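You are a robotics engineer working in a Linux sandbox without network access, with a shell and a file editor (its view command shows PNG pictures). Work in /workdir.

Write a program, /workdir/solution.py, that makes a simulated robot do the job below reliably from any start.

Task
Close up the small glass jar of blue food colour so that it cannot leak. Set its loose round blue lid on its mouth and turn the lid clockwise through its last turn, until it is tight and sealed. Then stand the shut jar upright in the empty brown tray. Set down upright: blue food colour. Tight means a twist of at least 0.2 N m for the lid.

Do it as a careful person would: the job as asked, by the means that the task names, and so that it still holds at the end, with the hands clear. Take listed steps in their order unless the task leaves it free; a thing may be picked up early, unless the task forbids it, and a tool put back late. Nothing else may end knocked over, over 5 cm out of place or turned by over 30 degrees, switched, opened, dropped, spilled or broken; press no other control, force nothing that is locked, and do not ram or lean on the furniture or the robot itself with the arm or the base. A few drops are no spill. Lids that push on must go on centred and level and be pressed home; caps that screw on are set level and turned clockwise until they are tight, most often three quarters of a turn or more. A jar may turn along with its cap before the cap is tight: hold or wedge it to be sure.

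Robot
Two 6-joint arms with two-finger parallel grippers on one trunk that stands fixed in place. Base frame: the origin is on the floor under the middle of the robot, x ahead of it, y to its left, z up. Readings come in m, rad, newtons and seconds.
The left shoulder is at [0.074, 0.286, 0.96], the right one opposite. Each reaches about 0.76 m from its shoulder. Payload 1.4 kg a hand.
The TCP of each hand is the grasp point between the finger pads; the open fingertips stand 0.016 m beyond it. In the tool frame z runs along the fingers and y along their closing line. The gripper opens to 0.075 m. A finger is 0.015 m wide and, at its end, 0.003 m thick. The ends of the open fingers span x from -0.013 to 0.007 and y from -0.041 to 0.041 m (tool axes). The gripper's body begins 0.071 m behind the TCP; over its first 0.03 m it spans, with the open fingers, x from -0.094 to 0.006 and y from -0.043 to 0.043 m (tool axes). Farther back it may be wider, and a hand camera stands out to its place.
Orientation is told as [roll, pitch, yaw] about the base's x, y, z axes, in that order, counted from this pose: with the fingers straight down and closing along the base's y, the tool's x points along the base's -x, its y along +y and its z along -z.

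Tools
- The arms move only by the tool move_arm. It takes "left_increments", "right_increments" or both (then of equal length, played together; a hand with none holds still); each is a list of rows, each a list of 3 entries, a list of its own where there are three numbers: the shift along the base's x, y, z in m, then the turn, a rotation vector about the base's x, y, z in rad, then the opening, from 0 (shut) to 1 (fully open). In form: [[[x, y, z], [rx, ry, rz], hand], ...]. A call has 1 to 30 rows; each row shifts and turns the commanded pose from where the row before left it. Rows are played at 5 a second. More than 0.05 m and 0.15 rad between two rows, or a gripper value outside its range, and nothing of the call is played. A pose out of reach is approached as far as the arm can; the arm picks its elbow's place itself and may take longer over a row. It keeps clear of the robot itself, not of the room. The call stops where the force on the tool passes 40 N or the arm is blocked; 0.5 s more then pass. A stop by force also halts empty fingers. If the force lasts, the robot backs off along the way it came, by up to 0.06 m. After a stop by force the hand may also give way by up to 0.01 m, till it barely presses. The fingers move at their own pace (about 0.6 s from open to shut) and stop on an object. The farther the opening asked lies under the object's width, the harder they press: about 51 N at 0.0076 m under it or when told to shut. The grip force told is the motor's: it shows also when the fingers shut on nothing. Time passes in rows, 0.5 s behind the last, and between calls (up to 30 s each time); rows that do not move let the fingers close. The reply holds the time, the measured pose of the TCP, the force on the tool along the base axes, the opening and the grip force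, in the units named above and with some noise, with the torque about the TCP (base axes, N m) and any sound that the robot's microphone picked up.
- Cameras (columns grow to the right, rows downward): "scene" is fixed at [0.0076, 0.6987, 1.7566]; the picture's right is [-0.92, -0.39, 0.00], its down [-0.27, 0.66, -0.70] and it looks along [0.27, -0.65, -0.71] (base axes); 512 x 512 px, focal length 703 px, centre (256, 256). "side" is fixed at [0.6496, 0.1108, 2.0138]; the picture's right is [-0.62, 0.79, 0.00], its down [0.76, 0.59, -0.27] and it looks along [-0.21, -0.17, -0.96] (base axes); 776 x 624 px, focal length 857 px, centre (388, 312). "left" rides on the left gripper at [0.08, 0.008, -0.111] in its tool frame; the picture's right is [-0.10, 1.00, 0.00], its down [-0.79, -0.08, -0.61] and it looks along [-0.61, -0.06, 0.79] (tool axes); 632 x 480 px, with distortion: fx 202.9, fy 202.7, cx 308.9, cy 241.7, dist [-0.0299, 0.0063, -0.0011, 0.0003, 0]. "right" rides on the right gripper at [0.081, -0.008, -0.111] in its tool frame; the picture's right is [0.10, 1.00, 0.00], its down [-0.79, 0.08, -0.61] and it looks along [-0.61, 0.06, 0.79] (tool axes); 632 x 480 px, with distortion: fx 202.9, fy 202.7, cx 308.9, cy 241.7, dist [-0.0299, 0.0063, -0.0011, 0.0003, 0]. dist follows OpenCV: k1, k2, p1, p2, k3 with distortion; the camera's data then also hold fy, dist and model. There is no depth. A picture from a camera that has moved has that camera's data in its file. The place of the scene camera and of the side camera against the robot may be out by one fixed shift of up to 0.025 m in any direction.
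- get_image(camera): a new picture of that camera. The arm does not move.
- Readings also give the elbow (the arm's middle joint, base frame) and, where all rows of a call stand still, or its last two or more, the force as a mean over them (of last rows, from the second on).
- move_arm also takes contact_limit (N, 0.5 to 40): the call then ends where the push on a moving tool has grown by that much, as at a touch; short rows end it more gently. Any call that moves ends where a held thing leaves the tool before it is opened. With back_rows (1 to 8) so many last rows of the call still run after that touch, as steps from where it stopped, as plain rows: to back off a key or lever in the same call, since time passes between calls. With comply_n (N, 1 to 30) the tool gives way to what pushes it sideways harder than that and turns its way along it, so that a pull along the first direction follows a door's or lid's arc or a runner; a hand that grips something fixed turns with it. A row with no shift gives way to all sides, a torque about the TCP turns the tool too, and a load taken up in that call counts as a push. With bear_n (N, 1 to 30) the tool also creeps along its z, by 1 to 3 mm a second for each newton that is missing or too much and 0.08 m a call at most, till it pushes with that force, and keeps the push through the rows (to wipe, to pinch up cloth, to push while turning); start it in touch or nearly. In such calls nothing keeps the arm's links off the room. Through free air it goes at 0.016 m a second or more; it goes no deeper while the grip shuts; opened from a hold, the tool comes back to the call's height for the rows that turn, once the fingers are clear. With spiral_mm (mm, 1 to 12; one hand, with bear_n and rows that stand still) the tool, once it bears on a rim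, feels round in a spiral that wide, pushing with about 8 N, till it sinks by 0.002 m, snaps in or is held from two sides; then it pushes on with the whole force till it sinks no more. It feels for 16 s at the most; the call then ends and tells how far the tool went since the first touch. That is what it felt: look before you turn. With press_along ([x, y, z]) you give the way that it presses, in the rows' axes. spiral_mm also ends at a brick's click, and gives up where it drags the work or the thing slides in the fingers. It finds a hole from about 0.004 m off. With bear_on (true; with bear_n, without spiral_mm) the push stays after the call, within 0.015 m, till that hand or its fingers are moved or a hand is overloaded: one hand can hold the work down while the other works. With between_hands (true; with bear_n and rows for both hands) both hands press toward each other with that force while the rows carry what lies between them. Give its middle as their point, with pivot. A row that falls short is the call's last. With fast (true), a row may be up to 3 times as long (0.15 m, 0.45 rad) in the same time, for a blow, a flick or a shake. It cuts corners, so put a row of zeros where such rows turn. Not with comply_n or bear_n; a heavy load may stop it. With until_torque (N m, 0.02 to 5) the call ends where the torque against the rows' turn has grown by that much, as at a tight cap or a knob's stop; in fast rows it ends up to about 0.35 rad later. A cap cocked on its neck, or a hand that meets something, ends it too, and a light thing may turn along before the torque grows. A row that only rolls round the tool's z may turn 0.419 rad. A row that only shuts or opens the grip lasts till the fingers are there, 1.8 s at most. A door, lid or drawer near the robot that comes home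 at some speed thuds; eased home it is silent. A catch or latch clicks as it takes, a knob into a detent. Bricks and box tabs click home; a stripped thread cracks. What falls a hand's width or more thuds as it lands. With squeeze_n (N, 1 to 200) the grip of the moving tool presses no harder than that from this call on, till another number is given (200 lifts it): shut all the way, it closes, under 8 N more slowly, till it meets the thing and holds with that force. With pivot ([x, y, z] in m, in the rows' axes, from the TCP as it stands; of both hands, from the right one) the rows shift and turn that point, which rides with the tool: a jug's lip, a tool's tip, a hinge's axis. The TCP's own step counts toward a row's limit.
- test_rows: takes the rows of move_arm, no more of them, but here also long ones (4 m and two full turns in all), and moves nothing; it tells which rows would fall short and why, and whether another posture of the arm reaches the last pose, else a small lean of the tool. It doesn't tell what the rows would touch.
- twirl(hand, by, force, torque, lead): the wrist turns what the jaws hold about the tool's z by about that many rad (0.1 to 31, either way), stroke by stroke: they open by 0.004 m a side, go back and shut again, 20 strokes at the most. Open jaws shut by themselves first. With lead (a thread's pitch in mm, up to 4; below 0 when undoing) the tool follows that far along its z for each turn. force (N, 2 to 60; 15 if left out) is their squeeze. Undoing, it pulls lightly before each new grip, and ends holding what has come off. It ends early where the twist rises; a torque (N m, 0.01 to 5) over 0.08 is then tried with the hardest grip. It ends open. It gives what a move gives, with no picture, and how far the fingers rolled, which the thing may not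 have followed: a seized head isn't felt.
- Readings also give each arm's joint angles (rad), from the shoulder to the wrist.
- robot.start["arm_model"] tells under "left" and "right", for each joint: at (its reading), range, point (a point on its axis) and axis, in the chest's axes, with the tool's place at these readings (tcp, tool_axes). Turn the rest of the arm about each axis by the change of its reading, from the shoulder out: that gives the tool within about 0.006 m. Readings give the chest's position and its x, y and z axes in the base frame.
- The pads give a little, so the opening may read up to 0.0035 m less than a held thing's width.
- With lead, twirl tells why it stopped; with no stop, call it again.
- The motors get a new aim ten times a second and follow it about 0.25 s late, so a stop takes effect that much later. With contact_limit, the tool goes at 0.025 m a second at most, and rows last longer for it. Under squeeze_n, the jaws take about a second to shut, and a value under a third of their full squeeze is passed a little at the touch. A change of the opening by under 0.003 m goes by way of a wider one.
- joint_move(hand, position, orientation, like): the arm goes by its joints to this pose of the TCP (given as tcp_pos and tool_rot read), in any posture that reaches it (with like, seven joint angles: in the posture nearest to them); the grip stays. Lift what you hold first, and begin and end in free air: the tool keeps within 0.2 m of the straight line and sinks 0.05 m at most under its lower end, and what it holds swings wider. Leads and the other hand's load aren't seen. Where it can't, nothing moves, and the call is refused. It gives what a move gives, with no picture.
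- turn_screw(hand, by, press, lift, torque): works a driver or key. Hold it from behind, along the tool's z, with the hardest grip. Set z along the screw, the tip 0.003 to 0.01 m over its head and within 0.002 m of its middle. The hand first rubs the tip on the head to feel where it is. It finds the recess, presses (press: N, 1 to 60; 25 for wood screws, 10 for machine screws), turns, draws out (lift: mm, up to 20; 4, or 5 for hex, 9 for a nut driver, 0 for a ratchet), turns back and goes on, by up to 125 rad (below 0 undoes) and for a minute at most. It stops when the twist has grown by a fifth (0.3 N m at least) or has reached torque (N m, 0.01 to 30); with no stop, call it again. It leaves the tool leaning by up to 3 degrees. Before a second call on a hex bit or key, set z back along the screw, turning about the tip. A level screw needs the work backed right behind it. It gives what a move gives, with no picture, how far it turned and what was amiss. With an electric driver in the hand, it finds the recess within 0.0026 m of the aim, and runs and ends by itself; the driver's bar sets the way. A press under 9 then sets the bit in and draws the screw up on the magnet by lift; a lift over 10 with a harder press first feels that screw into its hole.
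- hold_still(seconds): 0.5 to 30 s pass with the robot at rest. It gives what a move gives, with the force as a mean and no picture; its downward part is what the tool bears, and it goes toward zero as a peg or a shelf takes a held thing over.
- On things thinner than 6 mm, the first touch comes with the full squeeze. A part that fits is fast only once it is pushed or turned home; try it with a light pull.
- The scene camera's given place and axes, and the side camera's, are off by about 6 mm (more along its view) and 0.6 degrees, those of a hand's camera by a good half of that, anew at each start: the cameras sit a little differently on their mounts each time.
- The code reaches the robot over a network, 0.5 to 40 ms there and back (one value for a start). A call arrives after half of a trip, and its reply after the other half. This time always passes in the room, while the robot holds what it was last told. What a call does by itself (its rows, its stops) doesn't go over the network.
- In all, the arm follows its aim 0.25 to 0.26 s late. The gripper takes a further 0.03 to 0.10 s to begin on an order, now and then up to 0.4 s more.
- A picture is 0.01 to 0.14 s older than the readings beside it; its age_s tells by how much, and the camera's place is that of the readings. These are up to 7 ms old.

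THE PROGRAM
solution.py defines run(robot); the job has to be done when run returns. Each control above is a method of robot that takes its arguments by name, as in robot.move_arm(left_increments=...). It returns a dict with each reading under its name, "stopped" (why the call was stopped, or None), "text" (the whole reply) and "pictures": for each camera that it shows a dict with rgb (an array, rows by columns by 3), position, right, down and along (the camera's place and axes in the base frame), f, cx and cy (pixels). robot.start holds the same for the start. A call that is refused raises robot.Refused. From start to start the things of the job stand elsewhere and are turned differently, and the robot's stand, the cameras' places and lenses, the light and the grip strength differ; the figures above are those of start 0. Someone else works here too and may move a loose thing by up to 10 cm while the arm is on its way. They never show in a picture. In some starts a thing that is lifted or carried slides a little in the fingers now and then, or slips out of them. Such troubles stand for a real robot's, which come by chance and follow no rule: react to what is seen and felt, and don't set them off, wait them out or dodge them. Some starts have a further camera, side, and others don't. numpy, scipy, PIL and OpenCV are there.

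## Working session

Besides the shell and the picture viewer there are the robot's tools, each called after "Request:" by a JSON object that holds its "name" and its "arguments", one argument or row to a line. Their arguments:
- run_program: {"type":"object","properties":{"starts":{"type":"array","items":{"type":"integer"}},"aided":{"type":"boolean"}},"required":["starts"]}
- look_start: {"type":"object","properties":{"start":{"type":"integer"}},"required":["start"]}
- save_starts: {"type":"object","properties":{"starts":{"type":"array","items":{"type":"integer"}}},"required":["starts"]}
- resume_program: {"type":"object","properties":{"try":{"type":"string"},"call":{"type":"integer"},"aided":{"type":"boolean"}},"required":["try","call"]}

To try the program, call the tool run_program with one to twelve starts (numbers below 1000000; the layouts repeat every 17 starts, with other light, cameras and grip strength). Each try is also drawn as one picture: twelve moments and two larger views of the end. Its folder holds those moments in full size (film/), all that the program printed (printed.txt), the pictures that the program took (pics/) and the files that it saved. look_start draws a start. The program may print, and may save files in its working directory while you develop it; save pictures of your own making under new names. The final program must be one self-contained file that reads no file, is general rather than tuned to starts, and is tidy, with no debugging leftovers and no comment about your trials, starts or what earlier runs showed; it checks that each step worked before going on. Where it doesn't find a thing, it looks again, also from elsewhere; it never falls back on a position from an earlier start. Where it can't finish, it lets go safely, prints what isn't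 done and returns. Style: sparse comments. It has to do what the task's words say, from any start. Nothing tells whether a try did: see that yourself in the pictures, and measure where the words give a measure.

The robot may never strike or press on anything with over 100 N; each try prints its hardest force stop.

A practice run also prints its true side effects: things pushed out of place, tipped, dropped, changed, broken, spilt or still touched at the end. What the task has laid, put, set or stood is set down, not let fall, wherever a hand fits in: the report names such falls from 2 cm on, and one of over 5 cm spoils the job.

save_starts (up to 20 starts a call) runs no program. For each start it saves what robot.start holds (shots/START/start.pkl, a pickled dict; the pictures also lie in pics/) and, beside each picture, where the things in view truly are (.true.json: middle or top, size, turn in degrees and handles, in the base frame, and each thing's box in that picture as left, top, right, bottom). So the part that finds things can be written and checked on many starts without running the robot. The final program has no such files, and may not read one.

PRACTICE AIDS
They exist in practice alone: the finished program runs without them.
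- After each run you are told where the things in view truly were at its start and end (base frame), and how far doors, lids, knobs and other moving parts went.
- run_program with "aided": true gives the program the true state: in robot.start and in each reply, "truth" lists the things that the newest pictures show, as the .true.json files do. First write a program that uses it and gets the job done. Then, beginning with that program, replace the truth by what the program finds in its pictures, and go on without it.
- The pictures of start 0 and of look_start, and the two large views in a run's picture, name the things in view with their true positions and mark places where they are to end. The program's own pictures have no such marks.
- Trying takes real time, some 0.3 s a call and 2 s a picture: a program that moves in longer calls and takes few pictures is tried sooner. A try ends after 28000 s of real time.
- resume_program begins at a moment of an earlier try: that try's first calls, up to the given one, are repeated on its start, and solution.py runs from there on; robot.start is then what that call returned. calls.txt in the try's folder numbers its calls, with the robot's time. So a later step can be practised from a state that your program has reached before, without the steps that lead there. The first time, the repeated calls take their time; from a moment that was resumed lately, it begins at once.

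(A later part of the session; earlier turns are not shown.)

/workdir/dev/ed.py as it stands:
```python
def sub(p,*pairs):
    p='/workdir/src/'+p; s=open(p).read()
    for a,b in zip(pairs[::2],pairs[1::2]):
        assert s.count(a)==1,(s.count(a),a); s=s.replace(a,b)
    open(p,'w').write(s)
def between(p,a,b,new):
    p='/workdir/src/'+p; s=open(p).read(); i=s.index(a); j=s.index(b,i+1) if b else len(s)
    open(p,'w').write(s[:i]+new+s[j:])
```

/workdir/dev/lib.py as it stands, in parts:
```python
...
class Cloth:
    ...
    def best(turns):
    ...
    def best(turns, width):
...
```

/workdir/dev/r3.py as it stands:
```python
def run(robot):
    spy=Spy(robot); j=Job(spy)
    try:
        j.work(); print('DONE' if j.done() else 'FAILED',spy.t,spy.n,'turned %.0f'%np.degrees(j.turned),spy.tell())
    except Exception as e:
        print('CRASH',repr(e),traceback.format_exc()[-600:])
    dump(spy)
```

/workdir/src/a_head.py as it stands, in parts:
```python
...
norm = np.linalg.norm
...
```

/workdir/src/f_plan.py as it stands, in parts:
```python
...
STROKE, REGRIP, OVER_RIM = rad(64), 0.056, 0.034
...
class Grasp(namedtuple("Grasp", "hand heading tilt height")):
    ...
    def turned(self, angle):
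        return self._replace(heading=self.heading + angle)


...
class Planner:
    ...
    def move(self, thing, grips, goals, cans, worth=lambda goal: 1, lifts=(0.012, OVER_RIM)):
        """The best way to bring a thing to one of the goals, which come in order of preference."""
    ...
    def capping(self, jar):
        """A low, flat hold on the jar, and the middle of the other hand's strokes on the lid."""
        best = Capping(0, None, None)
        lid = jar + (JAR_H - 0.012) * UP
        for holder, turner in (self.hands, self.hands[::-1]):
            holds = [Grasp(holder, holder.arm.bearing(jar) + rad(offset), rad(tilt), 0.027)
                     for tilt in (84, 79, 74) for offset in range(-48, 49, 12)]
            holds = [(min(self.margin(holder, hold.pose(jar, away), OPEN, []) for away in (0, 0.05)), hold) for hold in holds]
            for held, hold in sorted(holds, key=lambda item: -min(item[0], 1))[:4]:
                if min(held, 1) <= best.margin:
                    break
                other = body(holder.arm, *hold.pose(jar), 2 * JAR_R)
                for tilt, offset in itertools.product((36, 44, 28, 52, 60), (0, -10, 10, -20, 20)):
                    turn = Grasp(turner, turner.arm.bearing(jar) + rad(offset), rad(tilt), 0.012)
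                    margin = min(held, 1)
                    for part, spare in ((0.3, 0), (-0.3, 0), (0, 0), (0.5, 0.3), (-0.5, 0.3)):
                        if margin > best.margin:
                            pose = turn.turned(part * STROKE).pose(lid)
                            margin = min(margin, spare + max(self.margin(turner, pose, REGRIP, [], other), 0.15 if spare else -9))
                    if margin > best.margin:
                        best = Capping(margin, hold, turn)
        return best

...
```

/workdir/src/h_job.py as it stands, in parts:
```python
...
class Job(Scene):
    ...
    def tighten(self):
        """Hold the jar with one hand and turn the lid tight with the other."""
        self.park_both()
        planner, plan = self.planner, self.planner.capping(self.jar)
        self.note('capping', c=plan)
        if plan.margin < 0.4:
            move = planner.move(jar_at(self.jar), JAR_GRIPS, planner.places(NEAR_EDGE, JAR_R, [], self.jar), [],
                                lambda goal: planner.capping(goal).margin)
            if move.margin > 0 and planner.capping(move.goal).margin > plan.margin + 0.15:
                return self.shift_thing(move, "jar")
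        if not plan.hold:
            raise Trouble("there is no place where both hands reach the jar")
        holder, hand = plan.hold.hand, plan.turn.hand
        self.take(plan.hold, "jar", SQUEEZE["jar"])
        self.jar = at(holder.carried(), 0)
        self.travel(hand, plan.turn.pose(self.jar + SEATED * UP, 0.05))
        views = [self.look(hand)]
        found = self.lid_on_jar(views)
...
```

```bash
cd /workdir; cat src/d_see.py; cat dev/mock.py; cat dev/s.py; cat dev/ed.py
```

```text
CELL, CELLS = 0.002, 480
GRID = np.stack(np.meshgrid(0.05 + CELL * np.arange(CELLS), -0.5 + CELL * np.arange(CELLS), [TABLE],
                            indexing="ij"), -1)[:, :, 0]


def cell(points):
    return (np.asarray(points)[..., :2] - GRID[0, 0, :2]) / CELL


def sample(image, pixels, how=cv2.INTER_LINEAR):
    flat = pixels.reshape(-1, pixels.shape[-2], 2).astype(np.float32)
    return cv2.remap(image, flat, None, how).reshape(pixels.shape[:-1] + image.shape[2:])


def blur(image, sigma):
    return cv2.GaussianBlur(np.asarray(image, np.float32), (0, 0), sigma)


def ramp(value, low, high):
    return np.clip((value - low) / (high - low), 0, 1).astype(np.float32)


def tamed(error):
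    """An error that hardly grows beyond 1."""
    return np.sign(error) * np.sqrt(np.log1p(np.arcsinh(error) ** 2))


def disc(radius):
    return cv2.getStructuringElement(cv2.MORPH_ELLIPSE, (2 * radius + 1,) * 2)


class View:
    """A picture, its camera and what its colours suggest."""

    def __init__(self, picture, hand=None):
        self.rgb = np.ascontiguousarray(picture["rgb"])
        self.place = np.array(picture["position"], float)
        self.axes = Rotation.from_matrix(np.array([picture[k] for k in ("right", "down", "along")]).T).as_matrix()
        self.focal = np.array([picture["f"], picture.get("fy", picture["f"])])
        self.centre = np.array([picture["cx"], picture["cy"]]) - 0.5
        self.dist = np.array(picture.get("dist", np.zeros(5)), float)
        self.hand, self.told = hand, (self.place, self.axes)
        if hand:
            self.told = hand.read()
            self.inside = (self.place - self.told[0]) @ self.told[1] + hand.mount, self.told[1].T @ self.axes
            place, axes = hand.pose
            self.place, self.axes = place + axes @ self.inside[0], axes @ self.inside[1]
        self.open_depth = np.full(self.rgb.shape[:2], 9, np.float32)
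        self.colour = blur(self.rgb, 0.6)
        red, green, blue = np.log(self.colour + 8).transpose(2, 0, 1)
        self.pattern = np.dstack([red - green, 0.5 * green])
        self.blue = ramp(blue - np.maximum(red + 0.2, green), 0.1, 0.3) * ramp(green - red, 0.0, 0.2)
        self.cloth = ramp(green - blue, 0.12, 0.3) * ramp(np.maximum(red, green), 3.8, 4.2)
        self.solid = ramp(green - blue, 0.55, 0.3)
        self.patches = np.dstack([self.cloth, 2 * self.cloth * ramp(red - green, -0.25, -0.05)])
        self.brown = ramp(red - green, 0.15, 0.35) * ramp(green - blue, 0.1, -0.02) * ramp(red, 5.2, 4.9)

    def remount(self, mount):
        self.inside = self.inside[0] + mount, self.inside[1]
        self.place = self.place + self.told[1] @ mount

    def project(self, points, place=None, axes=None):
        seen = (points - (self.place if place is None else place)) @ (self.axes if axes is None else axes)
        x, y = np.moveaxis(np.clip(seen[..., :2] / np.maximum(seen[..., 2:], 1e-5), -2.5, 2.5), -1, 0)
        k1, k2, p1, p2, k3 = self.dist
        r = x * x + y * y
        scale = 1 + r * (k1 + r * (k2 + r * k3))
        return np.stack([x * scale + 2 * p1 * x * y + p2 * (r + 2 * x * x),
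                         y * scale + 2 * p2 * x * y + p1 * (r + 2 * y * y)], -1) * self.focal + self.centre

    def rays(self, pixels):
        if not len(pixels):
            return np.zeros((0, 3))
        flat = cv2.undistortPoints(((pixels - self.centre) / self.focal)[:, None], np.eye(3), self.dist)[:, 0]
        return np.c_[flat, np.ones(len(flat))]

    def offsets(self, place, axes):
        """Shift and own-axes turn from the told pose (of the TCP, for a hand's camera) to this one."""
        if self.hand:
            axes = axes @ self.inside[1].T
            place = place - axes @ self.inside[0]
        return np.r_[place - self.told[0], rotvec(self.told[1].T @ axes)]

    def depth(self, points):
        return (points - self.place) @ self.axes[:, 2]

    def hide(self, centres, radii):
        """Mark what these balls cover."""
        depths, pixels = self.depth(centres), self.project(centres)
        cover = np.full_like(self.open_depth, 9)
        for k in np.argsort(-depths):
            if depths[k] > radii[k] + 0.015:
                size = self.focal[0] * radii[k] / depths[k] + 2 + 2 * (depths[k] > 0.3)
                cv2.circle(cover, tuple(int(v) for v in pixels[k].round()), int(size), float(depths[k]), -1)
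        self.open_depth = np.minimum(self.open_depth, cover)

    def shows(self, points, pixels):
        return sample(self.open_depth, pixels, cv2.INTER_NEAREST) > np.maximum(self.depth(points), 0.03)

    def ortho(self, image, height=0.0):
        """An image laid on a level plane, and how finely each cell is seen."""
        points = GRID + height * UP
        pixels = self.project(points)
        a, b = np.gradient(pixels, axis=(0, 1))
        detail = np.abs(a[..., 0] * b[..., 1] - a[..., 1] * b[..., 0]) * self.shows(points, pixels)
        detail *= self.place[2] > TABLE + height + 0.01
        return sample(image, pixels), np.where(detail > 0.12, np.minimum(detail, 2), 0).astype(np.float32)

    def coverage(self):
        cloth, detail = self.ortho(self.cloth)
        return np.sum(cloth * np.minimum(detail, 0.6))

    def texture(self):
        pattern, detail = self.ortho(self.pattern)
        seen = (detail > 0)[..., None]
        pattern = pattern * seen
        return (blur(pattern, 0.7) / (blur(seen, 0.7)[..., None] + 1e-4)
                - blur(pattern, 6) / (blur(seen, 6)[..., None] + 1e-4)) * seen, detail


def peak(scores):
    """Place of the highest score, finer than a cell; None on the border."""
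    i, j = np.unravel_index(scores.argmax(), scores.shape)
    if not (0 < i < scores.shape[0] - 1 and 0 < j < scores.shape[1] - 1):
        return None
    return np.array([i, j]) + [(a - c) / (2 * (a - 2 * b + c) - 1e-9)
                               for a, b, c in (scores[i - 1:i + 2, j], scores[i, j - 1:j + 2])]


class Cloth:
    """A map of the tablecloth, on which every camera finds its true pose."""

    def __init__(self, views):
        self.views = [max(views, key=lambda view: view.coverage() * (0.25 if view.hand else 1))]
        self.fuse()
        for view in views + views:
            if view not in self.views and self.search(view):
                self.views.append(view)
                self.fuse()
                if self.views[0].hand:
                    self.adjust()
        for _ in range(2):
            self.adjust()

    def fuse(self):
        total, weights, cover, seen = 0, 1e-6, 0, 1e-6
        for view in self.views:
            texture, detail = view.texture()
            patches = view.ortho(view.patches)[0]
            cloth = cv2.morphologyEx(patches[..., 0] * (detail > 0), cv2.MORPH_CLOSE, disc(5))
            weight = blur(cv2.erode(cloth, disc(4)), 2) * detail
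            total, weights = total + texture * weight[..., None], weights + weight
            cover, seen = cover + np.dstack([cloth, patches[..., 1]]) * detail[..., None], seen + detail
        self.texture = (total / weights[..., None]).astype(np.float32)
        self.patches, self.known = blur(cover / seen[..., None], 3), cv2.erode(seen, disc(6)) > 0.1
        self.bare = cover[..., 0] / seen
        inner = cv2.erode(((self.bare > 0.4) & (weights > 0.05)).astype(np.uint8), disc(10)) > 0
        if not inner.any():
            raise Trouble("the tablecloth is not in view")
        corners = inner * sum(cv2.cornerMinEigenVal(self.texture[..., k].copy(), 15) for k in (0, 1))
        self.marks = np.argwhere((corners == cv2.dilate(corners, disc(5))) & (corners > np.median(corners[inner])))

    def match(self, view, reach, half=12):
        """Points of the map and the pixels where the view shows them."""
        texture, detail = view.texture()
        found, points, wide = [], [], half + reach
        for number, (i, j) in enumerate(self.marks):
            patch = np.s_[i - half:i + half + 1, j - half:j + half + 1]
            if min(i, j) < wide or max(i, j) >= CELLS - wide or np.mean(detail[patch] > 0) < 0.93:
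                continue
            scores = cv2.matchTemplate(texture[i - wide:i + wide + 1, j - wide:j + wide + 1],
                                       self.texture[patch], cv2.TM_CCOEFF_NORMED)
            best = peak(scores) if scores.max() > 0.65 else None
            if best is not None:
                found.append(number)
                points.append(GRID[i, j] + CELL * np.r_[best - reach, 0])
        return np.array(found, int), view.project(np.reshape(points, (-1, 3)))

    def search(self, view):
        """Register a view whose direction may be several degrees out."""
        place, axes = view.place, view.axes
        near = self.known & (cv2.dilate(view.ortho(view.cloth)[1], disc(15)) > 0.2)
        points, wanted = GRID[::6, ::6][near[::6, ::6]], self.patches[::6, ::6][near[::6, ::6]]
        if len(points) < 50:
            return False
        image = np.dstack([view.patches, view.open_depth > 8])
        pivot = view.told[0]

        def agreement(turn):
            found = sample(image, view.project(points, pivot + rot(turn) @ (place - pivot), rot(turn) @ axes)[None])[0]
            a, b = found[found[:, 2] > 0.9, :2], wanted[found[:, 2] > 0.9]
            if len(a) < 30:
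                return 0
            a, b = a - a.mean(axis=0), b - b.mean(axis=0)
            return np.sum(a * b) / (norm(a) * norm(b) + 10) - 2 * turn @ turn

        turn = np.zeros(3)
        for step, count in ((2.5, 3), (0.8, 2)) if view.hand else ((0.8, 3),):
            turn = max(turn + rad(step) * np.array(list(itertools.product(range(-count, count + 1), repeat=3))),
                       key=agreement)
        view.place, view.axes = pivot + rot(turn) @ (place - pivot), rot(turn) @ axes
        if self.register(view, (14, 6, 4), (0.03, 0.1), tolerance=3, least=10):
            return True
        view.place, view.axes = place, axes
        return False

    def register(self, view, reaches=(8, 4), slack=(0.002, 0.007), tolerance=1.5, least=6):
        """Move the view's camera to where the cloth says that it is."""
        place, axes = view.place, view.axes
        x = np.zeros(6)

        def errors(x):
            pixels = view.project(points, place + x[:3], rot(x[3:]) @ axes)
            return (pixels - seen).ravel()

        for reach in reaches:
            found, seen = self.match(view, reach)
            points = GRID[tuple(self.marks[found].T)]
            if len(found) < least:
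                break
            for scale in (8, 3, 1) if reach > 10 else (2, 0.7):
                x = least_squares(lambda x: np.r_[2 * scale * tamed(errors(x) / scale), x / np.repeat(slack, 3)], x,
                                  x_scale=0.01, xtol=1e-4).x
            view.place, view.axes = place + x[:3], rot(x[3:]) @ axes
        else:
            good = norm(errors(x).reshape(-1, 2), axis=1) < tolerance
            if good.sum() >= max(least, 0.5 * len(good)) and norm(points[good].std(axis=0)) > 0.04:
                return True
        view.place, view.axes = place, axes
        return False

    def adjust(self):
        """Fit all cameras and the map together, held by what the robot reads."""
        matches = [self.match(view, 4) for view in self.views]
        rays = [view.rays(pixels) for view, (_, pixels) in zip(self.views, matches)]
        owners = np.array([view.hand for view in self.views])
        priors = []
        for hand in dict.fromkeys(view.hand for view in self.views if view.hand):
            model = hand.error_model([view.told for view in self.views if view.hand is hand])
            priors.append((hand, np.linalg.inv(np.linalg.cholesky(model @ model.T + np.eye(len(model))))))

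        def errors(x):
            poses, out = [], []
            sums = np.zeros((len(self.marks), 4)) + [0, 0, 0, 1e-9]
            for view, step, ray, (found, _) in zip(self.views, x.reshape(-1, 6), rays, matches):
                place, axes = view.place + step[:3], rot(step[3:]) @ view.axes
                along = ray @ axes.T
                hits = place + along * ((TABLE - place[2]) / along[:, 2:])
                weight = view.focal[0] ** 2 * (place[2] - TABLE) / norm(hits - place, axis=1) ** 3
                sums[found] += np.c_[hits, np.ones(len(hits))] * weight[:, None]
                poses.append((place, axes))
            for view, pose, (found, pixels) in zip(self.views, poses, matches):
                miss = (view.project(sums[found, :3] / sums[found, 3:], *pose) - pixels).ravel()
                out.append(np.tanh(miss / 0.8))
            offsets = np.array([view.offsets(*pose) for view, pose in zip(self.views, poses)])
            out.append(offsets[~owners.astype(bool)] / np.repeat([0.015, 0.008], 3))
            out += [whiten @ (offsets[owners == hand] / hand.SCATTER).ravel() for hand, whiten in priors]
            return np.concatenate([part.ravel() for part in out])

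        x = least_squares(errors, np.zeros(6 * len(self.views)), x_scale=0.01, max_nfev=8).x
        for view, step in zip(self.views, x.reshape(-1, 6)):
            view.place, view.axes = view.place + step[:3], rot(step[3:]) @ view.axes
        self.fuse()


def edges(image, pixels, normals, reach, signed=False):
    """The strongest edge across each outline pixel, and its strength."""
    steps = np.arange(-reach - 0.5, reach + 0.6, 0.25)
    profile = sample(image, pixels[:, None] + steps[:, None] * normals[:, None])
    slope = profile[:, 4:] - profile[:, :-4]
    slope = slope if signed else norm(slope, axis=-1)
    best = (slope * (1 - 0.3 * (steps[2:-2] / reach) ** 2)).argmax(axis=1)
    return pixels + normals * steps[2:-2][best, None], slope.max(axis=1)


def across(view, points, tangents):
    """Pixels of points on an outline, and the outline's normals there."""
    pixels = view.project(points)
    along = view.project(points + 1e-4 * tangents) - pixels
    return pixels, along[:, ::-1] * [1, -1] / (norm(along, axis=1, keepdims=True) + 1e-12)


def find_mount(hand, views):
    """How far the hand's camera sits from its told place, from the outline of the open fingers."""
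    corners = np.array([[-40.3, 0, -35], [-7.3, 0, 13.5], [5, 0.1, 15.1], [7, 2, 13.5], [7, 7, -13.5], [7, 16.1, -35]])
    corners = corners / 1000 + [0, hand.gap / 2, 0]
    points = np.vstack([np.linspace(a, b, 2 * n + 1)[1::2] for a, b, n in zip(corners, corners[1:], (14, 3, 2, 8, 10))])
    tangents = np.repeat(np.diff(corners, axis=0), (14, 3, 2, 8, 10), axis=0)
    points, tangents = np.vstack([points, points * [1, -1, 1]]), np.vstack([tangents, tangents * [-1, 1, -1]])
    image = blur(np.mean([view.rgb for view in views], axis=0).max(axis=2), 0.6)
    camera = copy.copy(views[0])
    camera.place, camera.axes = camera.inside
    mount = np.zeros(3)
    for reach in (12, 6, 3, 2):
        pixels, normals = across(camera, points - mount, tangents)
        found = edges(image, pixels, normals, reach, signed=True)[0]
        mount = least_squares(lambda x: np.sum((camera.project(points - x) - found) * normals, axis=1), mount,
                              loss="cauchy", x_scale=0.001).x
    return mount if norm(mount) < 0.018 else np.zeros(3)


from data import *
from lib import *
import lib,time,traceback,re,os
START=load(0)['start']
class Mock:
    class Refused(Exception): pass
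    def __init__(s,jar,lid):
        s.start=dict(START); s.r={k:v for k,v in START.items()}; s.n=0; s.jar,s.lid=jar.copy(),lid.copy(); s.held={}; s.turn=0; s.on=False
        s.pose={h:(np.array(s.r[h+'_tcp_pos']),Rotation.from_euler('xyz',s.r[h+'_tool_rot']).as_matrix()@DOWN) for h in('left','right')}
    def reply(s): s.n+=1; return {**s.r,'stopped':None,'text':''}
    def hold_still(s,seconds): return s.reply()
    def test_rows(s,**k): return {}
    def move_arm(s,squeeze_n=None,**k):
        (key,rows),=k.items(); h=key.split('_')[0]; p,R=s.pose[h]; assert len(rows)<=30
        for d,w,o in rows:
            assert norm(d)<=.05 and norm(w)<=.15 and 0<=o<=1
            p,R=p+d,rot(w)@R
            if s.held.get(h,[0])[0]=='lid' and s.on: s.turn-=w[2]
        s.pose[h]=p,R; gap=o*OPEN
        if h in s.held:
            name,off=s.held[h]; foot=p+R@off
            if len(s.held)==1:
                floor=TABLE+(SEATED if name=='lid' and norm((foot-s.jar)[:2])<.003 else 0)
                if foot[2]<floor: p=p+(floor-foot[2])*UP; foot[2]=floor
                if name=='jar' and s.on: s.lid=foot+SEATED*UP
                setattr(s,name,foot)
            if gap>WIDTHS[name]:
                del s.held[h]
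                if name=='lid' and norm((s.lid-s.jar)[:2])<.003: s.on=True; s.lid=s.jar+SEATED*UP
        elif gap<0.03:
            c=p+R@PAD
            for name,hh in(('lid',LID_H),('jar',.075)):
                f=getattr(s,name)
                if norm((c-f)[:2])<.01 and 0<c[2]-f[2]<hh: s.held[h]=name,(f-p)@R; break
        if h in s.held: gap=WIDTHS[s.held[h][0]]-.001
        s.r[h+'_tcp_pos']=p; s.r[h+'_tool_rot']=Rotation.from_matrix(R@DOWN).as_euler('xyz'); s.r[h+'_finger_gap']=gap
        s.r['left_ft_torque']=s.r['right_ft_torque']=[0,0,0]
        s.r[h+'_ft_torque']=[0,0,2*(0.1 if s.turn<rad(270) else .9)*(s.held.get(h,[0])[0]=='lid')]
        return s.reply()
class J(Job):
    def survey(s):
        for h in s.hands: h.PLAY=np.zeros(6); h.STIFFNESS=np.full(6,1e9); h.follow(h.route([s.park_pose(h)]))
        s.planner=Planner(s.hands,s.edge,s.bare.copy()); return []
    def look(s,h,register=True): return None
    def overview(s): return []
    def identify(s,V):
        s.planner.tray=s.tray; s.jar=s.planner.ground(s.robot.jar); s.lid=None if s.robot.on or any(h.held for h in s.hands) else s.robot.lid.copy(); return True
    def confirm(s,V,name): setattr(s,name,s.planner.ground(getattr(s.robot,name))); return True
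    def check_tray(s,V): pass
    def sight(s,h,V): pass
    def lid_on_jar(s,V): return Find(.5,s.robot.lid)
    def note(s,tag,**k):
        if tag.split()[0] in('shift','seating','capping','aside'): s.log.append(tag+' '+' '.join(fmt(v) for v in k.values()))
def fmt(v):
    if isinstance(v,Grasp): return '%s%+.0f/%.0f'%(v.hand.name[0],np.degrees(v.heading),np.degrees(v.tilt))
    if isinstance(v,(Move,Capping)): return '('+' '.join(fmt(x) for x in v)+')'
    if isinstance(v,np.ndarray): return str((v[:2]*1e3).round().astype(int))
    return '%.2f'%v if v is not None else '-'
N=level(rad(45.)); A=np.cross(N,UP)
def layouts():
    if os.path.exists('/tmp/layouts.pkl'): return pickle.load(open('/tmp/layouts.pkl','rb'))
    out={}
    for i,f in enumerate(FILES):
        s=int(re.search(r'start(\d+)',f).group(1))%17
        if s in out: continue
        d=load(i); T=truth(d); V=[View(p) for c,p in d['start']['pictures'].items() if c in('side','scene')]+[View(l[1]) for l in d['log'] if l[0] in('side','scene')]
        V=V[len(V)//2:]; C=Cloth(V)
        out[s]=(at(T['jar']['centre'],0),at(T['lid']['centre'],0),(at(T['tray']['centre'],0),rad(T['tray']['yaw'])),np.array(T['lid']['centre'])@N-.112,C.bare)
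    pickle.dump(out,open('/tmp/layouts.pkl','wb')); return out
def trial(jar,lid,tray,u,bare,vacate=()):
    m=Mock(jar,lid); j=J(m); j.edge=N,u; j.bare=bare.copy(); j.tray=tray; j.log=[]; t=time.time()
    for p in vacate: j.bare[norm(GRID-p,axis=-1)<.055]=1
    lib.print=lambda x:j.log.append('!'+x[18:])
    try: j.work(); res='ok' if j.done() else 'FAIL'
    except Trouble as e: res='FAIL %s'%e
    except Exception: res='CRASH '+traceback.format_exc()[-500:]
    return res,'%.0fs'%(time.time()-t),j.log
if __name__=='__main__':
    L=layouts()
    if sys.argv[1]=='base':
        for s in sorted(L): r=trial(*L[s]); print(s,*r[:2],' '.join(r[2]),flush=True)
    else:
        for seed in range(int(sys.argv[1]),int(sys.argv[2])):
            g=np.random.default_rng(seed); s=seed%17; jar,lid,tray,u,bare=L[s]; P=Planner([],(N,u),bare)
            for _ in range(200):
                k=g.integers(3); d=level(g.uniform(0,6.3))*g.uniform(.04,.1)
                a,b,c=jar+d*(k==0),lid+d*(k==1),(tray[0]+d*(k==2),tray[1]+(k==2)*g.uniform(-.4,.4)); P.tray=c
                if min(P.inland(a),P.inland(b))>.025 and norm(a-b)>.05 and min(P.off_tray(a),P.off_tray(b))>.03 and P.inland(c[0])>.08: break
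            r=trial(a,b,c,u,bare,(jar,lid)); print(seed,s,'JLT'[k],fmt(a),fmt(b),fmt(c[0]),*r[:2],' '.join(r[2]),flush=True)
import sys,glob,re,os,numpy as np
def nums(s): return np.array([float(x) for x in re.findall(r'-?\d+\.?\d*',s)])
for p in sys.argv[1:]:
  for r in sorted(glob.glob(f'/workdir/runs/{p}*'),key=lambda r:(r.split('_')[0],int(r.split('start')[-1]))):
    if not os.path.exists(r+'/notes.txt'): print(r,'no notes'); continue
    L=open(r+'/notes.txt').read().split('\n'); out=[]; w={'jar':[],'lid':[]}; e=[]; fits=[]; tilt=0; probes=0; prev=None; jumps=[]
    for l in L:
        m=re.match(r'\d+ #(\d+) (\w+)',l)
        if not m:
            if l.strip(): out.append('\n   '+l[:150]+'\n  ')
            continue
        a,b=l.split('|'); tag=m.group(2); n=m.group(1)
        J=re.search(r'J \[(.*?)\] y\S+ t(\d+)',b); D=re.search(r'L \[(.*?)\] y\S+ t(\d+)',b)
        if J: tilt=max(tilt,int(J.group(2)))
        if tag=='confirm':
            k=a.split()[3]; w[k].append(float(re.search(r'worth=(\S+)',a).group(1)))
            T=J if k=='jar' else D
            if T: e.append(np.linalg.norm(nums(re.search(r'foot=\[(.*?)\]',a).group(1))[:2]-nums(T.group(1))[:2]))
        if tag=='sight':
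            fits.append(float(re.search(r' f(\d\S+)',a).group(1))); d=nums(re.search(r't=\[(.*?)\]',a).group(1))-nums(re.search(r'was=\[(.*?)\]',a).group(1))
            if np.linalg.norm(d)>5.5: out.append('SLIDE#%s%s'%(n,d.round()))
        if tag=='probe':
            if prev!='probe': out.append('P')
        if tag in('seating','capping','shift','aside'): out.append(re.sub(r'\s+',' ',a.split(' ',2)[2]).replace('m=','').replace('c=','').replace('. ',' ').strip())
        if tag=='turn': last=a
        if prev=='turn' and tag not in('turn','took'): out.append('['+' '.join(last.split()[3:5])+']')
        prev=tag
    print(os.path.basename(r),'worth',{k:min(v) for k,v in w.items() if v},'err %.1f'%max(e or [0]),'sight %.2f'%min(fits or [0]),'tilt',tilt,'\n  ',' '.join(out).rstrip())
def sub(p,*pairs):
    p='/workdir/src/'+p; s=open(p).read()
    for a,b in zip(pairs[::2],pairs[1::2]):
        assert s.count(a)==1,(s.count(a),a); s=s.replace(a,b)
    open(p,'w').write(s)
def between(p,a,b,new):
    p='/workdir/src/'+p; s=open(p).read(); i=s.index(a); j=s.index(b,i+1) if b else len(s)
    open(p,'w').write(s[:i]+new+s[j:])
```

```bash
cd /workdir/dev; cat > e.py <<'EOF'
from ed import *
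between('f_plan.py',"                    for part, spare in","                    if margin > best.margin:\n                        best = Capping",
'''                    for part, least in ((0.5, 0.2), (-0.5, 0.2), (0, -9), (0.3, -9), (-0.3, -9)):
                        if margin > best.margin:
                            pose = turn.turned(part * STROKE).pose(lid)
                            margin = min(margin, max(self.margin(turner, pose, REGRIP, [], other), least))
''')
EOF
python3 e.py; sh mk.sh dev/r3.py; cd /workdir/dev; OMP_NUM_THREADS=1 timeout 550 python3 mock.py base
```

```text
0 ok 3s seating (0.67 r+13/16 r+17/16 [ 510 -165] 0.12) capping (0.20 r+65/84 l-46/44) shift jar (0.70 r+17/48 r+25/48 [ 452 -113] 0.01) capping (0.82 r+73/84 l-66/44) shift jar (0.90 r+25/48 r+75/48 [273 127] 0.03)
1 ok 3s seating (0.94 r+22/36 r+42/36 [465  71] 0.12) capping (0.00 r+54/79 l-50/28) shift jar (0.81 r+42/48 r+43/48 [428  39] 0.01) capping (0.83 r+91/84 l-45/36) shift jar (0.90 l-35/48 l-60/48 [336 244] 0.03)
2 ok 3s seating (0.64 r+66/51 r+25/51 [588 -49] 0.12) capping (0.00 - -) shift jar (0.71 r+25/48 r+32/48 [506 -25] 0.01) capping (0.82 r+80/84 l-56/36) shift jar (0.90 r+32/48 r+51/48 [420 143] 0.03)
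3 ok 3s seating (0.94 r+54/36 r+23/36 [579 -84] 0.12) capping (0.00 - -) shift jar (0.73 r+23/48 r+25/48 [ 453 -113] 0.01) capping (0.82 r+73/84 l-66/44) shift jar (0.90 r+25/48 r+51/48 [390 112] 0.03)
4 ok 3s seating (0.22 r-15/24 r+15/24 [ 552 -165] 0.12) shift jar (0.71 r+15/48 r+25/48 [ 452 -113] 0.01) seating (1.00 r+9/30 r+25/30 [ 452 -113] 0.12) capping (0.82 r+73/84 l-66/44) shift jar (0.90 r+25/48 r+58/48 [320 110] 0.03)
5 ok 3s seating (0.70 r+18/47 r+39/47 [562 106] 0.12) capping (0.00 - -) shift jar (0.73 r+39/48 r+29/48 [516 -49] 0.01) capping (0.73 r+77/84 l-57/44) shift jar (0.90 r+29/48 r+60/48 [345 191] 0.03)
6 ok 3s seating (0.94 r+12/36 r+25/36 [532 -77] 0.12) capping (0.13 r+61/79 l-59/44) shift jar (0.79 r+25/48 r+27/48 [488 -78] 0.01) capping (0.82 r+75/84 l-61/36) shift jar (0.90 r+27/48 r+64/48 [288 164] 0.03)
7 ok 3s seating (0.94 r+18/36 r+21/36 [631 -83] 0.12) capping (0.00 - -) shift jar (0.68 r+21/48 r+25/48 [ 453 -113] 0.01) capping (0.82 r+73/84 l-66/44) shift jar (0.90 r+25/48 r+61/48 [301 135] 0.03)
8 ok 2s seating (0.94 r+20/36 r+32/36 [566  13] 0.12) capping (0.00 - -) shift jar (0.82 r+32/48 r+27/48 [488 -78] 0.01) capping (0.82 r+75/84 l-61/36) shift jar (0.90 r+27/48 r+56/48 [368 149] 0.03)
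9 ok 2s seating (1.00 r+18/30 r+35/30 [448 -31] 0.12) capping (0.00 - -) shift jar (0.83 r+35/48 r+32/48 [418 -77] 0.01) capping (0.83 r+80/84 l-57/36) shift jar (0.84 r+56/56 r+144/56 [219 204] 0.03)
10 ok 1s seating (0.94 r+18/36 r+28/36 [521 -53] 0.12) capping (0.71 r+76/84 l-57/44) shift jar (0.90 r+28/48 r+57/48 [383 204] 0.03)
11 ok 2s seating (0.94 r+12/36 r+26/36 [553 -57] 0.12) capping (0.00 - -) shift jar (0.80 r+26/48 r+27/48 [488 -78] 0.01) capping (0.82 r+75/84 l-61/36) shift jar (0.90 r+27/48 r+63/48 [296 173] 0.03)
12 ok 3s seating (0.76 r+1/16 r+8/16 [ 514 -233] 0.12) capping (0.00 - -) shift jar (0.65 r+8/48 r+25/48 [ 445 -120] 0.01) capping (0.81 r+73/84 l-67/44) shift jar (0.90 r+25/48 r+57/48 [358 158] 0.03)
13 ok 2s seating (1.00 r+18/30 r+39/30 [509  64] 0.12) capping (0.00 - -) shift jar (0.58 r+39/48 r+19/48 [ 488 -148] 0.01) capping (0.58 r+67/84 l-66/60) shift jar (0.90 r+19/48 r+131/48 [228 177] 0.03)
14 ok 6s seating (0.00 - - - -) shift jar (0.83 r+12/62 r+35/62 [603 -69] 0.01) seating (0.94 r+12/36 r+23/36 [603 -69] 0.12) capping (0.00 - -) shift jar (0.47 r+23/48 r+22/48 [ 523 -113] 0.01) capping (0.48 r+70/84 l-62/60) shift jar (0.90 r+22/48 r+43/48 [448  62] 0.03)
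15 ok 3s seating (0.00 - - - -) shift jar (0.74 l-22/62 l+12/62 [506 -25] 0.01) seating (0.94 r+46/36 r+32/36 [506 -25] 0.12) capping (0.82 r+80/84 l-56/36) shift jar (0.90 r+32/48 r+50/48 [431 147] 0.03)
16 ok 3s seating (1.00 r+9/30 r+17/30 [ 464 -175] 0.12) capping (0.20 r+65/79 l-60/44) shift jar (0.74 r+17/48 r+25/48 [ 445 -120] 0.01) capping (0.81 r+73/84 l-67/44) shift jar (0.90 r+25/48 r+64/48 [289 168] 0.03)
```

```bash
cd /workdir; python3 dev/s.py 023 | cut -c1-420
```

```text
023_start7 worth {'jar': 0.08, 'lid': 0.5} err 5.1 sight 0.68 tilt 2 
   seating (0.94 r+18/36 r+21/36 [632 -84 860.] 0.12) P capping (0 None None) shift jar (0.29 r+21/48 r+29/48 [432 -97 760.] 0.01) capping (0.45 r+77/79 l-66/36) [turned=269.54 twist=0.60] shift jar (0.90 r+28/48 r+61/48 [300 132 763.] 0.03) 
   >> DONE 316.6 323 turned 270 J [305 139 813] y-61 t0 L [305 139 857] y89 t0
023_start12 worth {'jar': 0.12, 'lid': 0.42} err 4.1 sight 0.57 tilt 3 
   seating (0.76 r+1/16 r+8/16 [ 517 -233 860.] 0.12) P capping (0 None None) shift jar (0.65 r+8/48 r+25/48 [ 445 -121 760.] 0.01) capping (0.82 r+73/84 l-67/44) [turned=273.20 twist=0.70] shift jar (0.90 r+25/48 r+57/48 [358 160 763.] 0.03) 
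   >> DONE 320.9 330 turned 273 J [364 165 813] y-168 t0 L [364 165 857] y103 t0
023_start13 worth {'jar': 0.14, 'lid': 0.49} err 5.1 sight 0.68 tilt 2 
   seating (0.95 r+18/30 r+39/30 [510 62 860.] 0.12) P capping (0 None None) shift jar (0.86 r+39/48 r+35/48 [398 -64 760.] 0.01) capping (0.50 r+83/79 l-66/36) [turned=272.66 twist=0.66] shift jar (0.90 r+34/48 r+131/48 [226 176 763.] 0.03) 
   >> DONE 330.6 338 turned 273 J [230 182 813] y27 t0 L [230 182 857] y156 t0
023_start14 worth {'jar': 0.14, 'lid': 0.23} err 2.2 sight 0.63 tilt 3 
   seating (0 None None None None) shift jar (0.80 r+0/62 r+20/62 [666 -76 760.] 0.01) SLIDE#66[ 1.  0. -6.] seating (0.70 r+24/47 r+20/47 [670 -74 860.] 0.12) P capping (0 None None) shift jar (0.32 r+20/48 r+22/48 [ 523 -114 760.] 0.01) capping (0.22 r+70/84 l-51/52) shift jar (0.43 r+22/48 r+22/48 [ 523 -114 760.] 0.01) capping (0.37 r+70/84 l-62/60) 
   >>    STOP 285 stopped in row 2 (left hand): the arm was blocked; the commanded pose is now the measured one | J [ 524 -112  810] y139 t0 L [ 524 -112
   
   >> Looking again, as the left arm stopped short (stopped in row 2 (left hand): the arm was blocked; the commanded pose is now the measured one).
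   capping (0.42 r+70/84 l-62/60) 
   >>    STOP 341 stopped in row 2 (left hand): the arm was blocked; the commanded pose is now the measured one | J [ 525 -113  810] y139 t0 L [ 525 -113
   
   >> Looking again, as the left arm stopped short (stopped in row 2 (left hand): the arm was blocked; the commanded pose is now the measured one).
   capping (0.40 r+70/84 l-62/60) 
   >>    STOP 397 stopped in row 2 (left hand): the arm was blocked; the commanded pose is now the measured one | J [ 526 -114  810] y139 t0 L [ 526 -114
   
   >> Looking again, as the left arm stopped short (stopped in row 2 (left hand): the arm was blocked; the commanded pose is now the measured one).
   capping (0.44 r+70/84 l-62/60) 
   >>    STOP 457 stopped in row 2 (left hand): the arm was blocked; the commanded pose is now the measured one | J [ 525 -113  810] y139 t0 L [ 525 -114
   
   >> Looking again, as the left arm stopped short (stopped in row 2 (left hand): the arm was blocked; the commanded pose is now the measured one).
   capping (0.42 r+70/84 l-62/60) 
   >>    STOP 513 stopped in row 3 (left hand): the arm was blocked; the commanded pose is now the measured one | J [ 526 -113  810] y139 t0 L [ 526 -113
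   
   >> Looking again, as the left arm stopped short (stopped in row 3 (left hand): the arm was blocked; the commanded pose is now the measured one).
   capping (0.29 r+70/84 l-62/60) shift jar (0.46 r+22/48 r+22/48 [ 523 -114 760.] 0.01) capping (0.32 r+70/84 l-61/60) [turned=234.74 twist=0.72] shift jar (0.90 r+21/48 r+43/48 [448 62 763.] 0.03) 
   >> DONE 784.7 780 turned 235 J [453  69 813] y162 t0 L [453  69 857] y65 t0
023_start15 worth {'jar': 0.19, 'lid': 0.28} err 4.1 sight 0.63 tilt 3 
   seating (0 None None None None) shift jar (0.73 l-22/56 l-1/56 [521 -45 760.] 0.01) seating (0.78 r+70/42 r+28/42 [525 -49 860.] 0.12) P P P capping (0.70 r+76/84 l-57/44) [turned=271.25 twist=0.81] shift jar (0.90 r+28/48 r+50/48 [430 146 763.] 0.03) 
   >> DONE 357.8 376 turned 271 J [432 151 813] y-160 t0 L [432 151 857] y21 t0
023_start16 worth {'jar': 0.2, 'lid': 0.41} err 3.2 sight 0.74 tilt 3 
   seating (1.00 r+9/30 r+17/30 [ 464 -176 860.] 0.12) P capping (0.16 r+65/79 l-70/52) shift jar (0.67 r+17/48 r+19/48 [ 479 -158 760.] 0.01) capping (0.58 r+67/84 l-67/52) [turned=271.57 twist=0.75] shift jar (0.90 r+19/48 r+64/48 [290 166 763.] 0.03) 
   >> DONE 318.5 325 turned 272 J [292 172 813] y19 t0 L [292 172 857] y95 t0
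023_start18 worth {'jar': 0.2, 'lid': 0.41} err 2.2 sight 0.71 tilt 2 
   seating (0.94 r+22/36 r+42/36 [466 71 860.] 0.12) P P capping (0 None None) shift jar (0.83 r+42/48 r+43/48 [426 37 760.] 0.01) capping (0.50 r+91/79 l-55/36) [turned=281.77 twist=0.69] shift jar (0.90 l-34/48 l-59/48 [336 244 763.] 0.03) 
   >> DONE 340.4 359 turned 282 J [339 242 813] y-72 t0 L [339 242 857] y26 t0
023_start19 worth {'jar': 0.13, 'lid': 0.5} err 3.6 sight 0.66 tilt 2 
   seating (0.64 r+66/51 r+25/51 [589 -48 860.] 0.12) P capping (0 None None) shift jar (0.72 r+25/48 r+32/48 [506 -26 760.] 0.01) capping (0.81 r+80/84 l-56/36) [turned=273.99 twist=0.66] shift jar (0.90 r+32/48 r+51/48 [420 142 763.] 0.03) 
   >> DONE 320.3 318 turned 274 J [421 146 813] y-114 t0 L [421 146 857] y27 t0
023_start20 worth {'jar': 0.16, 'lid': 0.4} err 2.2 sight 0.57 tilt 3 
   seating (0.94 r+54/36 r+23/36 [579 -84 860.] 0.12) P capping (0 None None) shift jar (0.73 r+23/48 r+25/48 [ 453 -114 760.] 0.01) SLIDE#98[  4.   1. -17.] 
   >> Looking again, as the jar has slipped in the fingers.
   aside place=[526 -99 760.] capping (0 None None) shift jar (0.77 r+23/48 r+25/48 [ 453 -114 760.] 0.01) capping (0.82 r+74/84 l-66/44) [turned=271.63 twist=0.77] shift jar (0.90 r+25/48 r+51/48 [390 112 763.] 0.03) 
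   >> DONE 352.4 369 turned 272 J [391 115 813] y157 t0 L [391 115 857] y43 t0
023_start21 worth {'jar': 0.17, 'lid': 0.42} err 5.8 sight 0.69 tilt 2 
   seating (0.22 r+69/51 r+15/51 [ 552 -167 860.] 0.12) shift jar (0.75 r+15/48 r+25/48 [ 451 -116 760.] 0.01) seating (1.00 r+9/30 r+25/30 [ 457 -114 860.] 0.12) P capping (0.81 r+73/84 l-66/44) [turned=280.59 twist=0.64] shift jar (0.90 r+25/48 r+57/48 [320 108 763.] 0.03) 
   >> DONE 334.8 343 turned 281 J [323 116 813] y-58 t0 L [323 116 857] y86 t0
```

```bash
cd /workdir/dev; cat > e.py <<'EOF'
from ed import *
sub('f_plan.py',"                    margin = min(held, 1)\n","                    margin = min(held, 1, (72 - tilt) / 28)\n")
sub('h_job.py',"            if move.margin > 0 and planner.capping(move.goal).margin > plan.margin + 0.15:\n",
"            if (move.margin > 0 and planner.capping(move.goal).margin > plan.margin + 0.15\n                    and (plan.margin < 0.15 or norm(move.goal - self.jar) > 0.015)):\n")
EOF
python3 e.py; sh mk.sh dev/r3.py; cd /workdir/dev; OMP_NUM_THREADS=1 timeout 550 python3 mock.py base | sed -n '1p;14,17p'; cat spy.py
```

```text
0 ok 3s seating (0.67 r+13/16 r+17/16 [ 510 -165] 0.12) capping (0.20 r+65/84 l-46/44) shift jar (0.70 r+17/48 r+25/48 [ 452 -113] 0.01) capping (0.82 r+73/84 l-66/44) shift jar (0.90 r+25/48 r+75/48 [273 127] 0.03)
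13 ok 2s seating (1.00 r+18/30 r+39/30 [509  64] 0.12) capping (0.00 - -) shift jar (0.44 r+39/48 r+19/48 [ 488 -148] 0.01) capping (0.44 r+67/84 l-56/44) shift jar (0.90 r+19/48 r+131/48 [228 177] 0.03)
14 ok 6s seating (0.00 - - - -) shift jar (0.83 r+12/62 r+35/62 [603 -69] 0.01) seating (0.94 r+12/36 r+23/36 [603 -69] 0.12) capping (0.00 - -) shift jar (0.42 r+23/48 r+22/48 [ 523 -113] 0.01) capping (0.43 r+70/84 l-62/60) shift jar (0.90 r+22/48 r+43/48 [448  62] 0.03)
15 ok 3s seating (0.00 - - - -) shift jar (0.74 l-22/62 l+12/62 [506 -25] 0.01) seating (0.94 r+46/36 r+32/36 [506 -25] 0.12) capping (0.82 r+80/84 l-56/36) shift jar (0.90 r+32/48 r+50/48 [431 147] 0.03)
16 ok 2s seating (1.00 r+9/30 r+17/30 [ 464 -175] 0.12) capping (0.20 r+65/79 l-60/44) shift jar (0.74 r+17/48 r+25/48 [ 445 -120] 0.01) capping (0.81 r+73/84 l-67/44) shift jar (0.90 r+25/48 r+64/48 [289 168] 0.03)
import pickle,time,traceback
np.set_printoptions(suppress=True,precision=1,linewidth=200)
class Spy:
    def __init__(s,r): s.r=r; s.start=r.start; s.Refused=r.Refused; s.T={}; s.t=0; s.n=0; s.calls=[]; s.regs=[]; s.see(r.start)
    def see(s,x):
        for t in x.get('truth',[]): s.T[{'blue food colour jar':'jar','spare tray':'tray'}.get(t['name'],t['name'])]=t
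        s.t=x.get('time_s',s.t)
    def __getattr__(s,n):
        def f(**k):
            x=getattr(s.r,n)(**k); s.see(x); s.n+=1
            if n=='test_rows' and 'would fall short' in ' '.join(x): TXT.append('   TEST %d %s'%(s.n,x['text'][:160]))
            s.calls.append((s.n,n,{a:b for a,b in x.items() if a not in('pictures','text','truth','arm_model')},{a:s.T.get(a) for a in('jar','lid','tray')}))
            if x.get('stopped'): print('   STOP',s.n,x['stopped'],'|',s.tell())
            for line in x['text'].split('\n'):
                if any(w in line.lower() for w in('sound','heard','thud','click','crack')): print('   SOUND',s.n,line[:150])
            return x
        return f
    def tell(s):
        return ' '.join('%s %s y%d t%d'%(n[0].upper(),(np.array(s.T[n]['centre'])*1e3).round().astype(int),s.T[n]['yaw'],s.T[n]['tilt']) for n in('jar','lid') if n in s.T)
def fmt(v):
    if isinstance(v,Trace): return '%s ax%s f%.2f'%(v.foot*1e3,np.degrees(v.axis[:2]),v.fit)
    if isinstance(v,Grasp): return '%s%+.0f/%.0f'%(v.hand.name[0],np.degrees(v.heading),np.degrees(v.tilt))
    if isinstance(v,(Move,Capping)): return '('+' '.join(fmt(x) for x in v)+')'
    if isinstance(v,float): return '%.2f'%v
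    if isinstance(v,np.ndarray) and np.abs(v).max()<1 and np.abs(v).max()>0.7: return str((v*1e3).round())
    return str(v)
LOG=[]; TXT=[]
def slim(v):
    w=copy.copy(v); w.hand=v.hand and v.hand.name
    for k in('solid','colour','pattern','blue','cloth','brown','patches'): delattr(w,k)
    w.open_depth=w.open_depth.astype('f2'); return w
def note(self,tag,views=None,skip=False,**k):
    if skip: return
    line=' '.join(['%.0f #%d'%(self.robot.t,self.robot.n),tag,*['%s=%s'%(a,fmt(b)) for a,b in k.items()],'|',self.robot.tell()])
    TXT.append(line)
    if views: LOG.append((self.robot.n,tag,[vars(slim(v)) for v in views],{a:tuple(b) if isinstance(b,Trace) else None for a,b in k.items()},dict(self.robot.T)))
Scene.note=note
_print=print
def print(*a,**k):
    TXT.append('>> '+' '.join(map(str,a))); _print(*a,**k)
def dump(spy):
    pickle.dump({k:v for k,v in spy.start.items() if k!='pictures'},open('start.pkl','wb'))
    open('notes.txt','w').write('\n'.join(TXT)+'\n'); pickle.dump(LOG,open('log.pkl','wb')); pickle.dump(spy.calls,open('calls.pkl','wb')); pickle.dump(spy.regs,open("regs.pkl","wb"))
```

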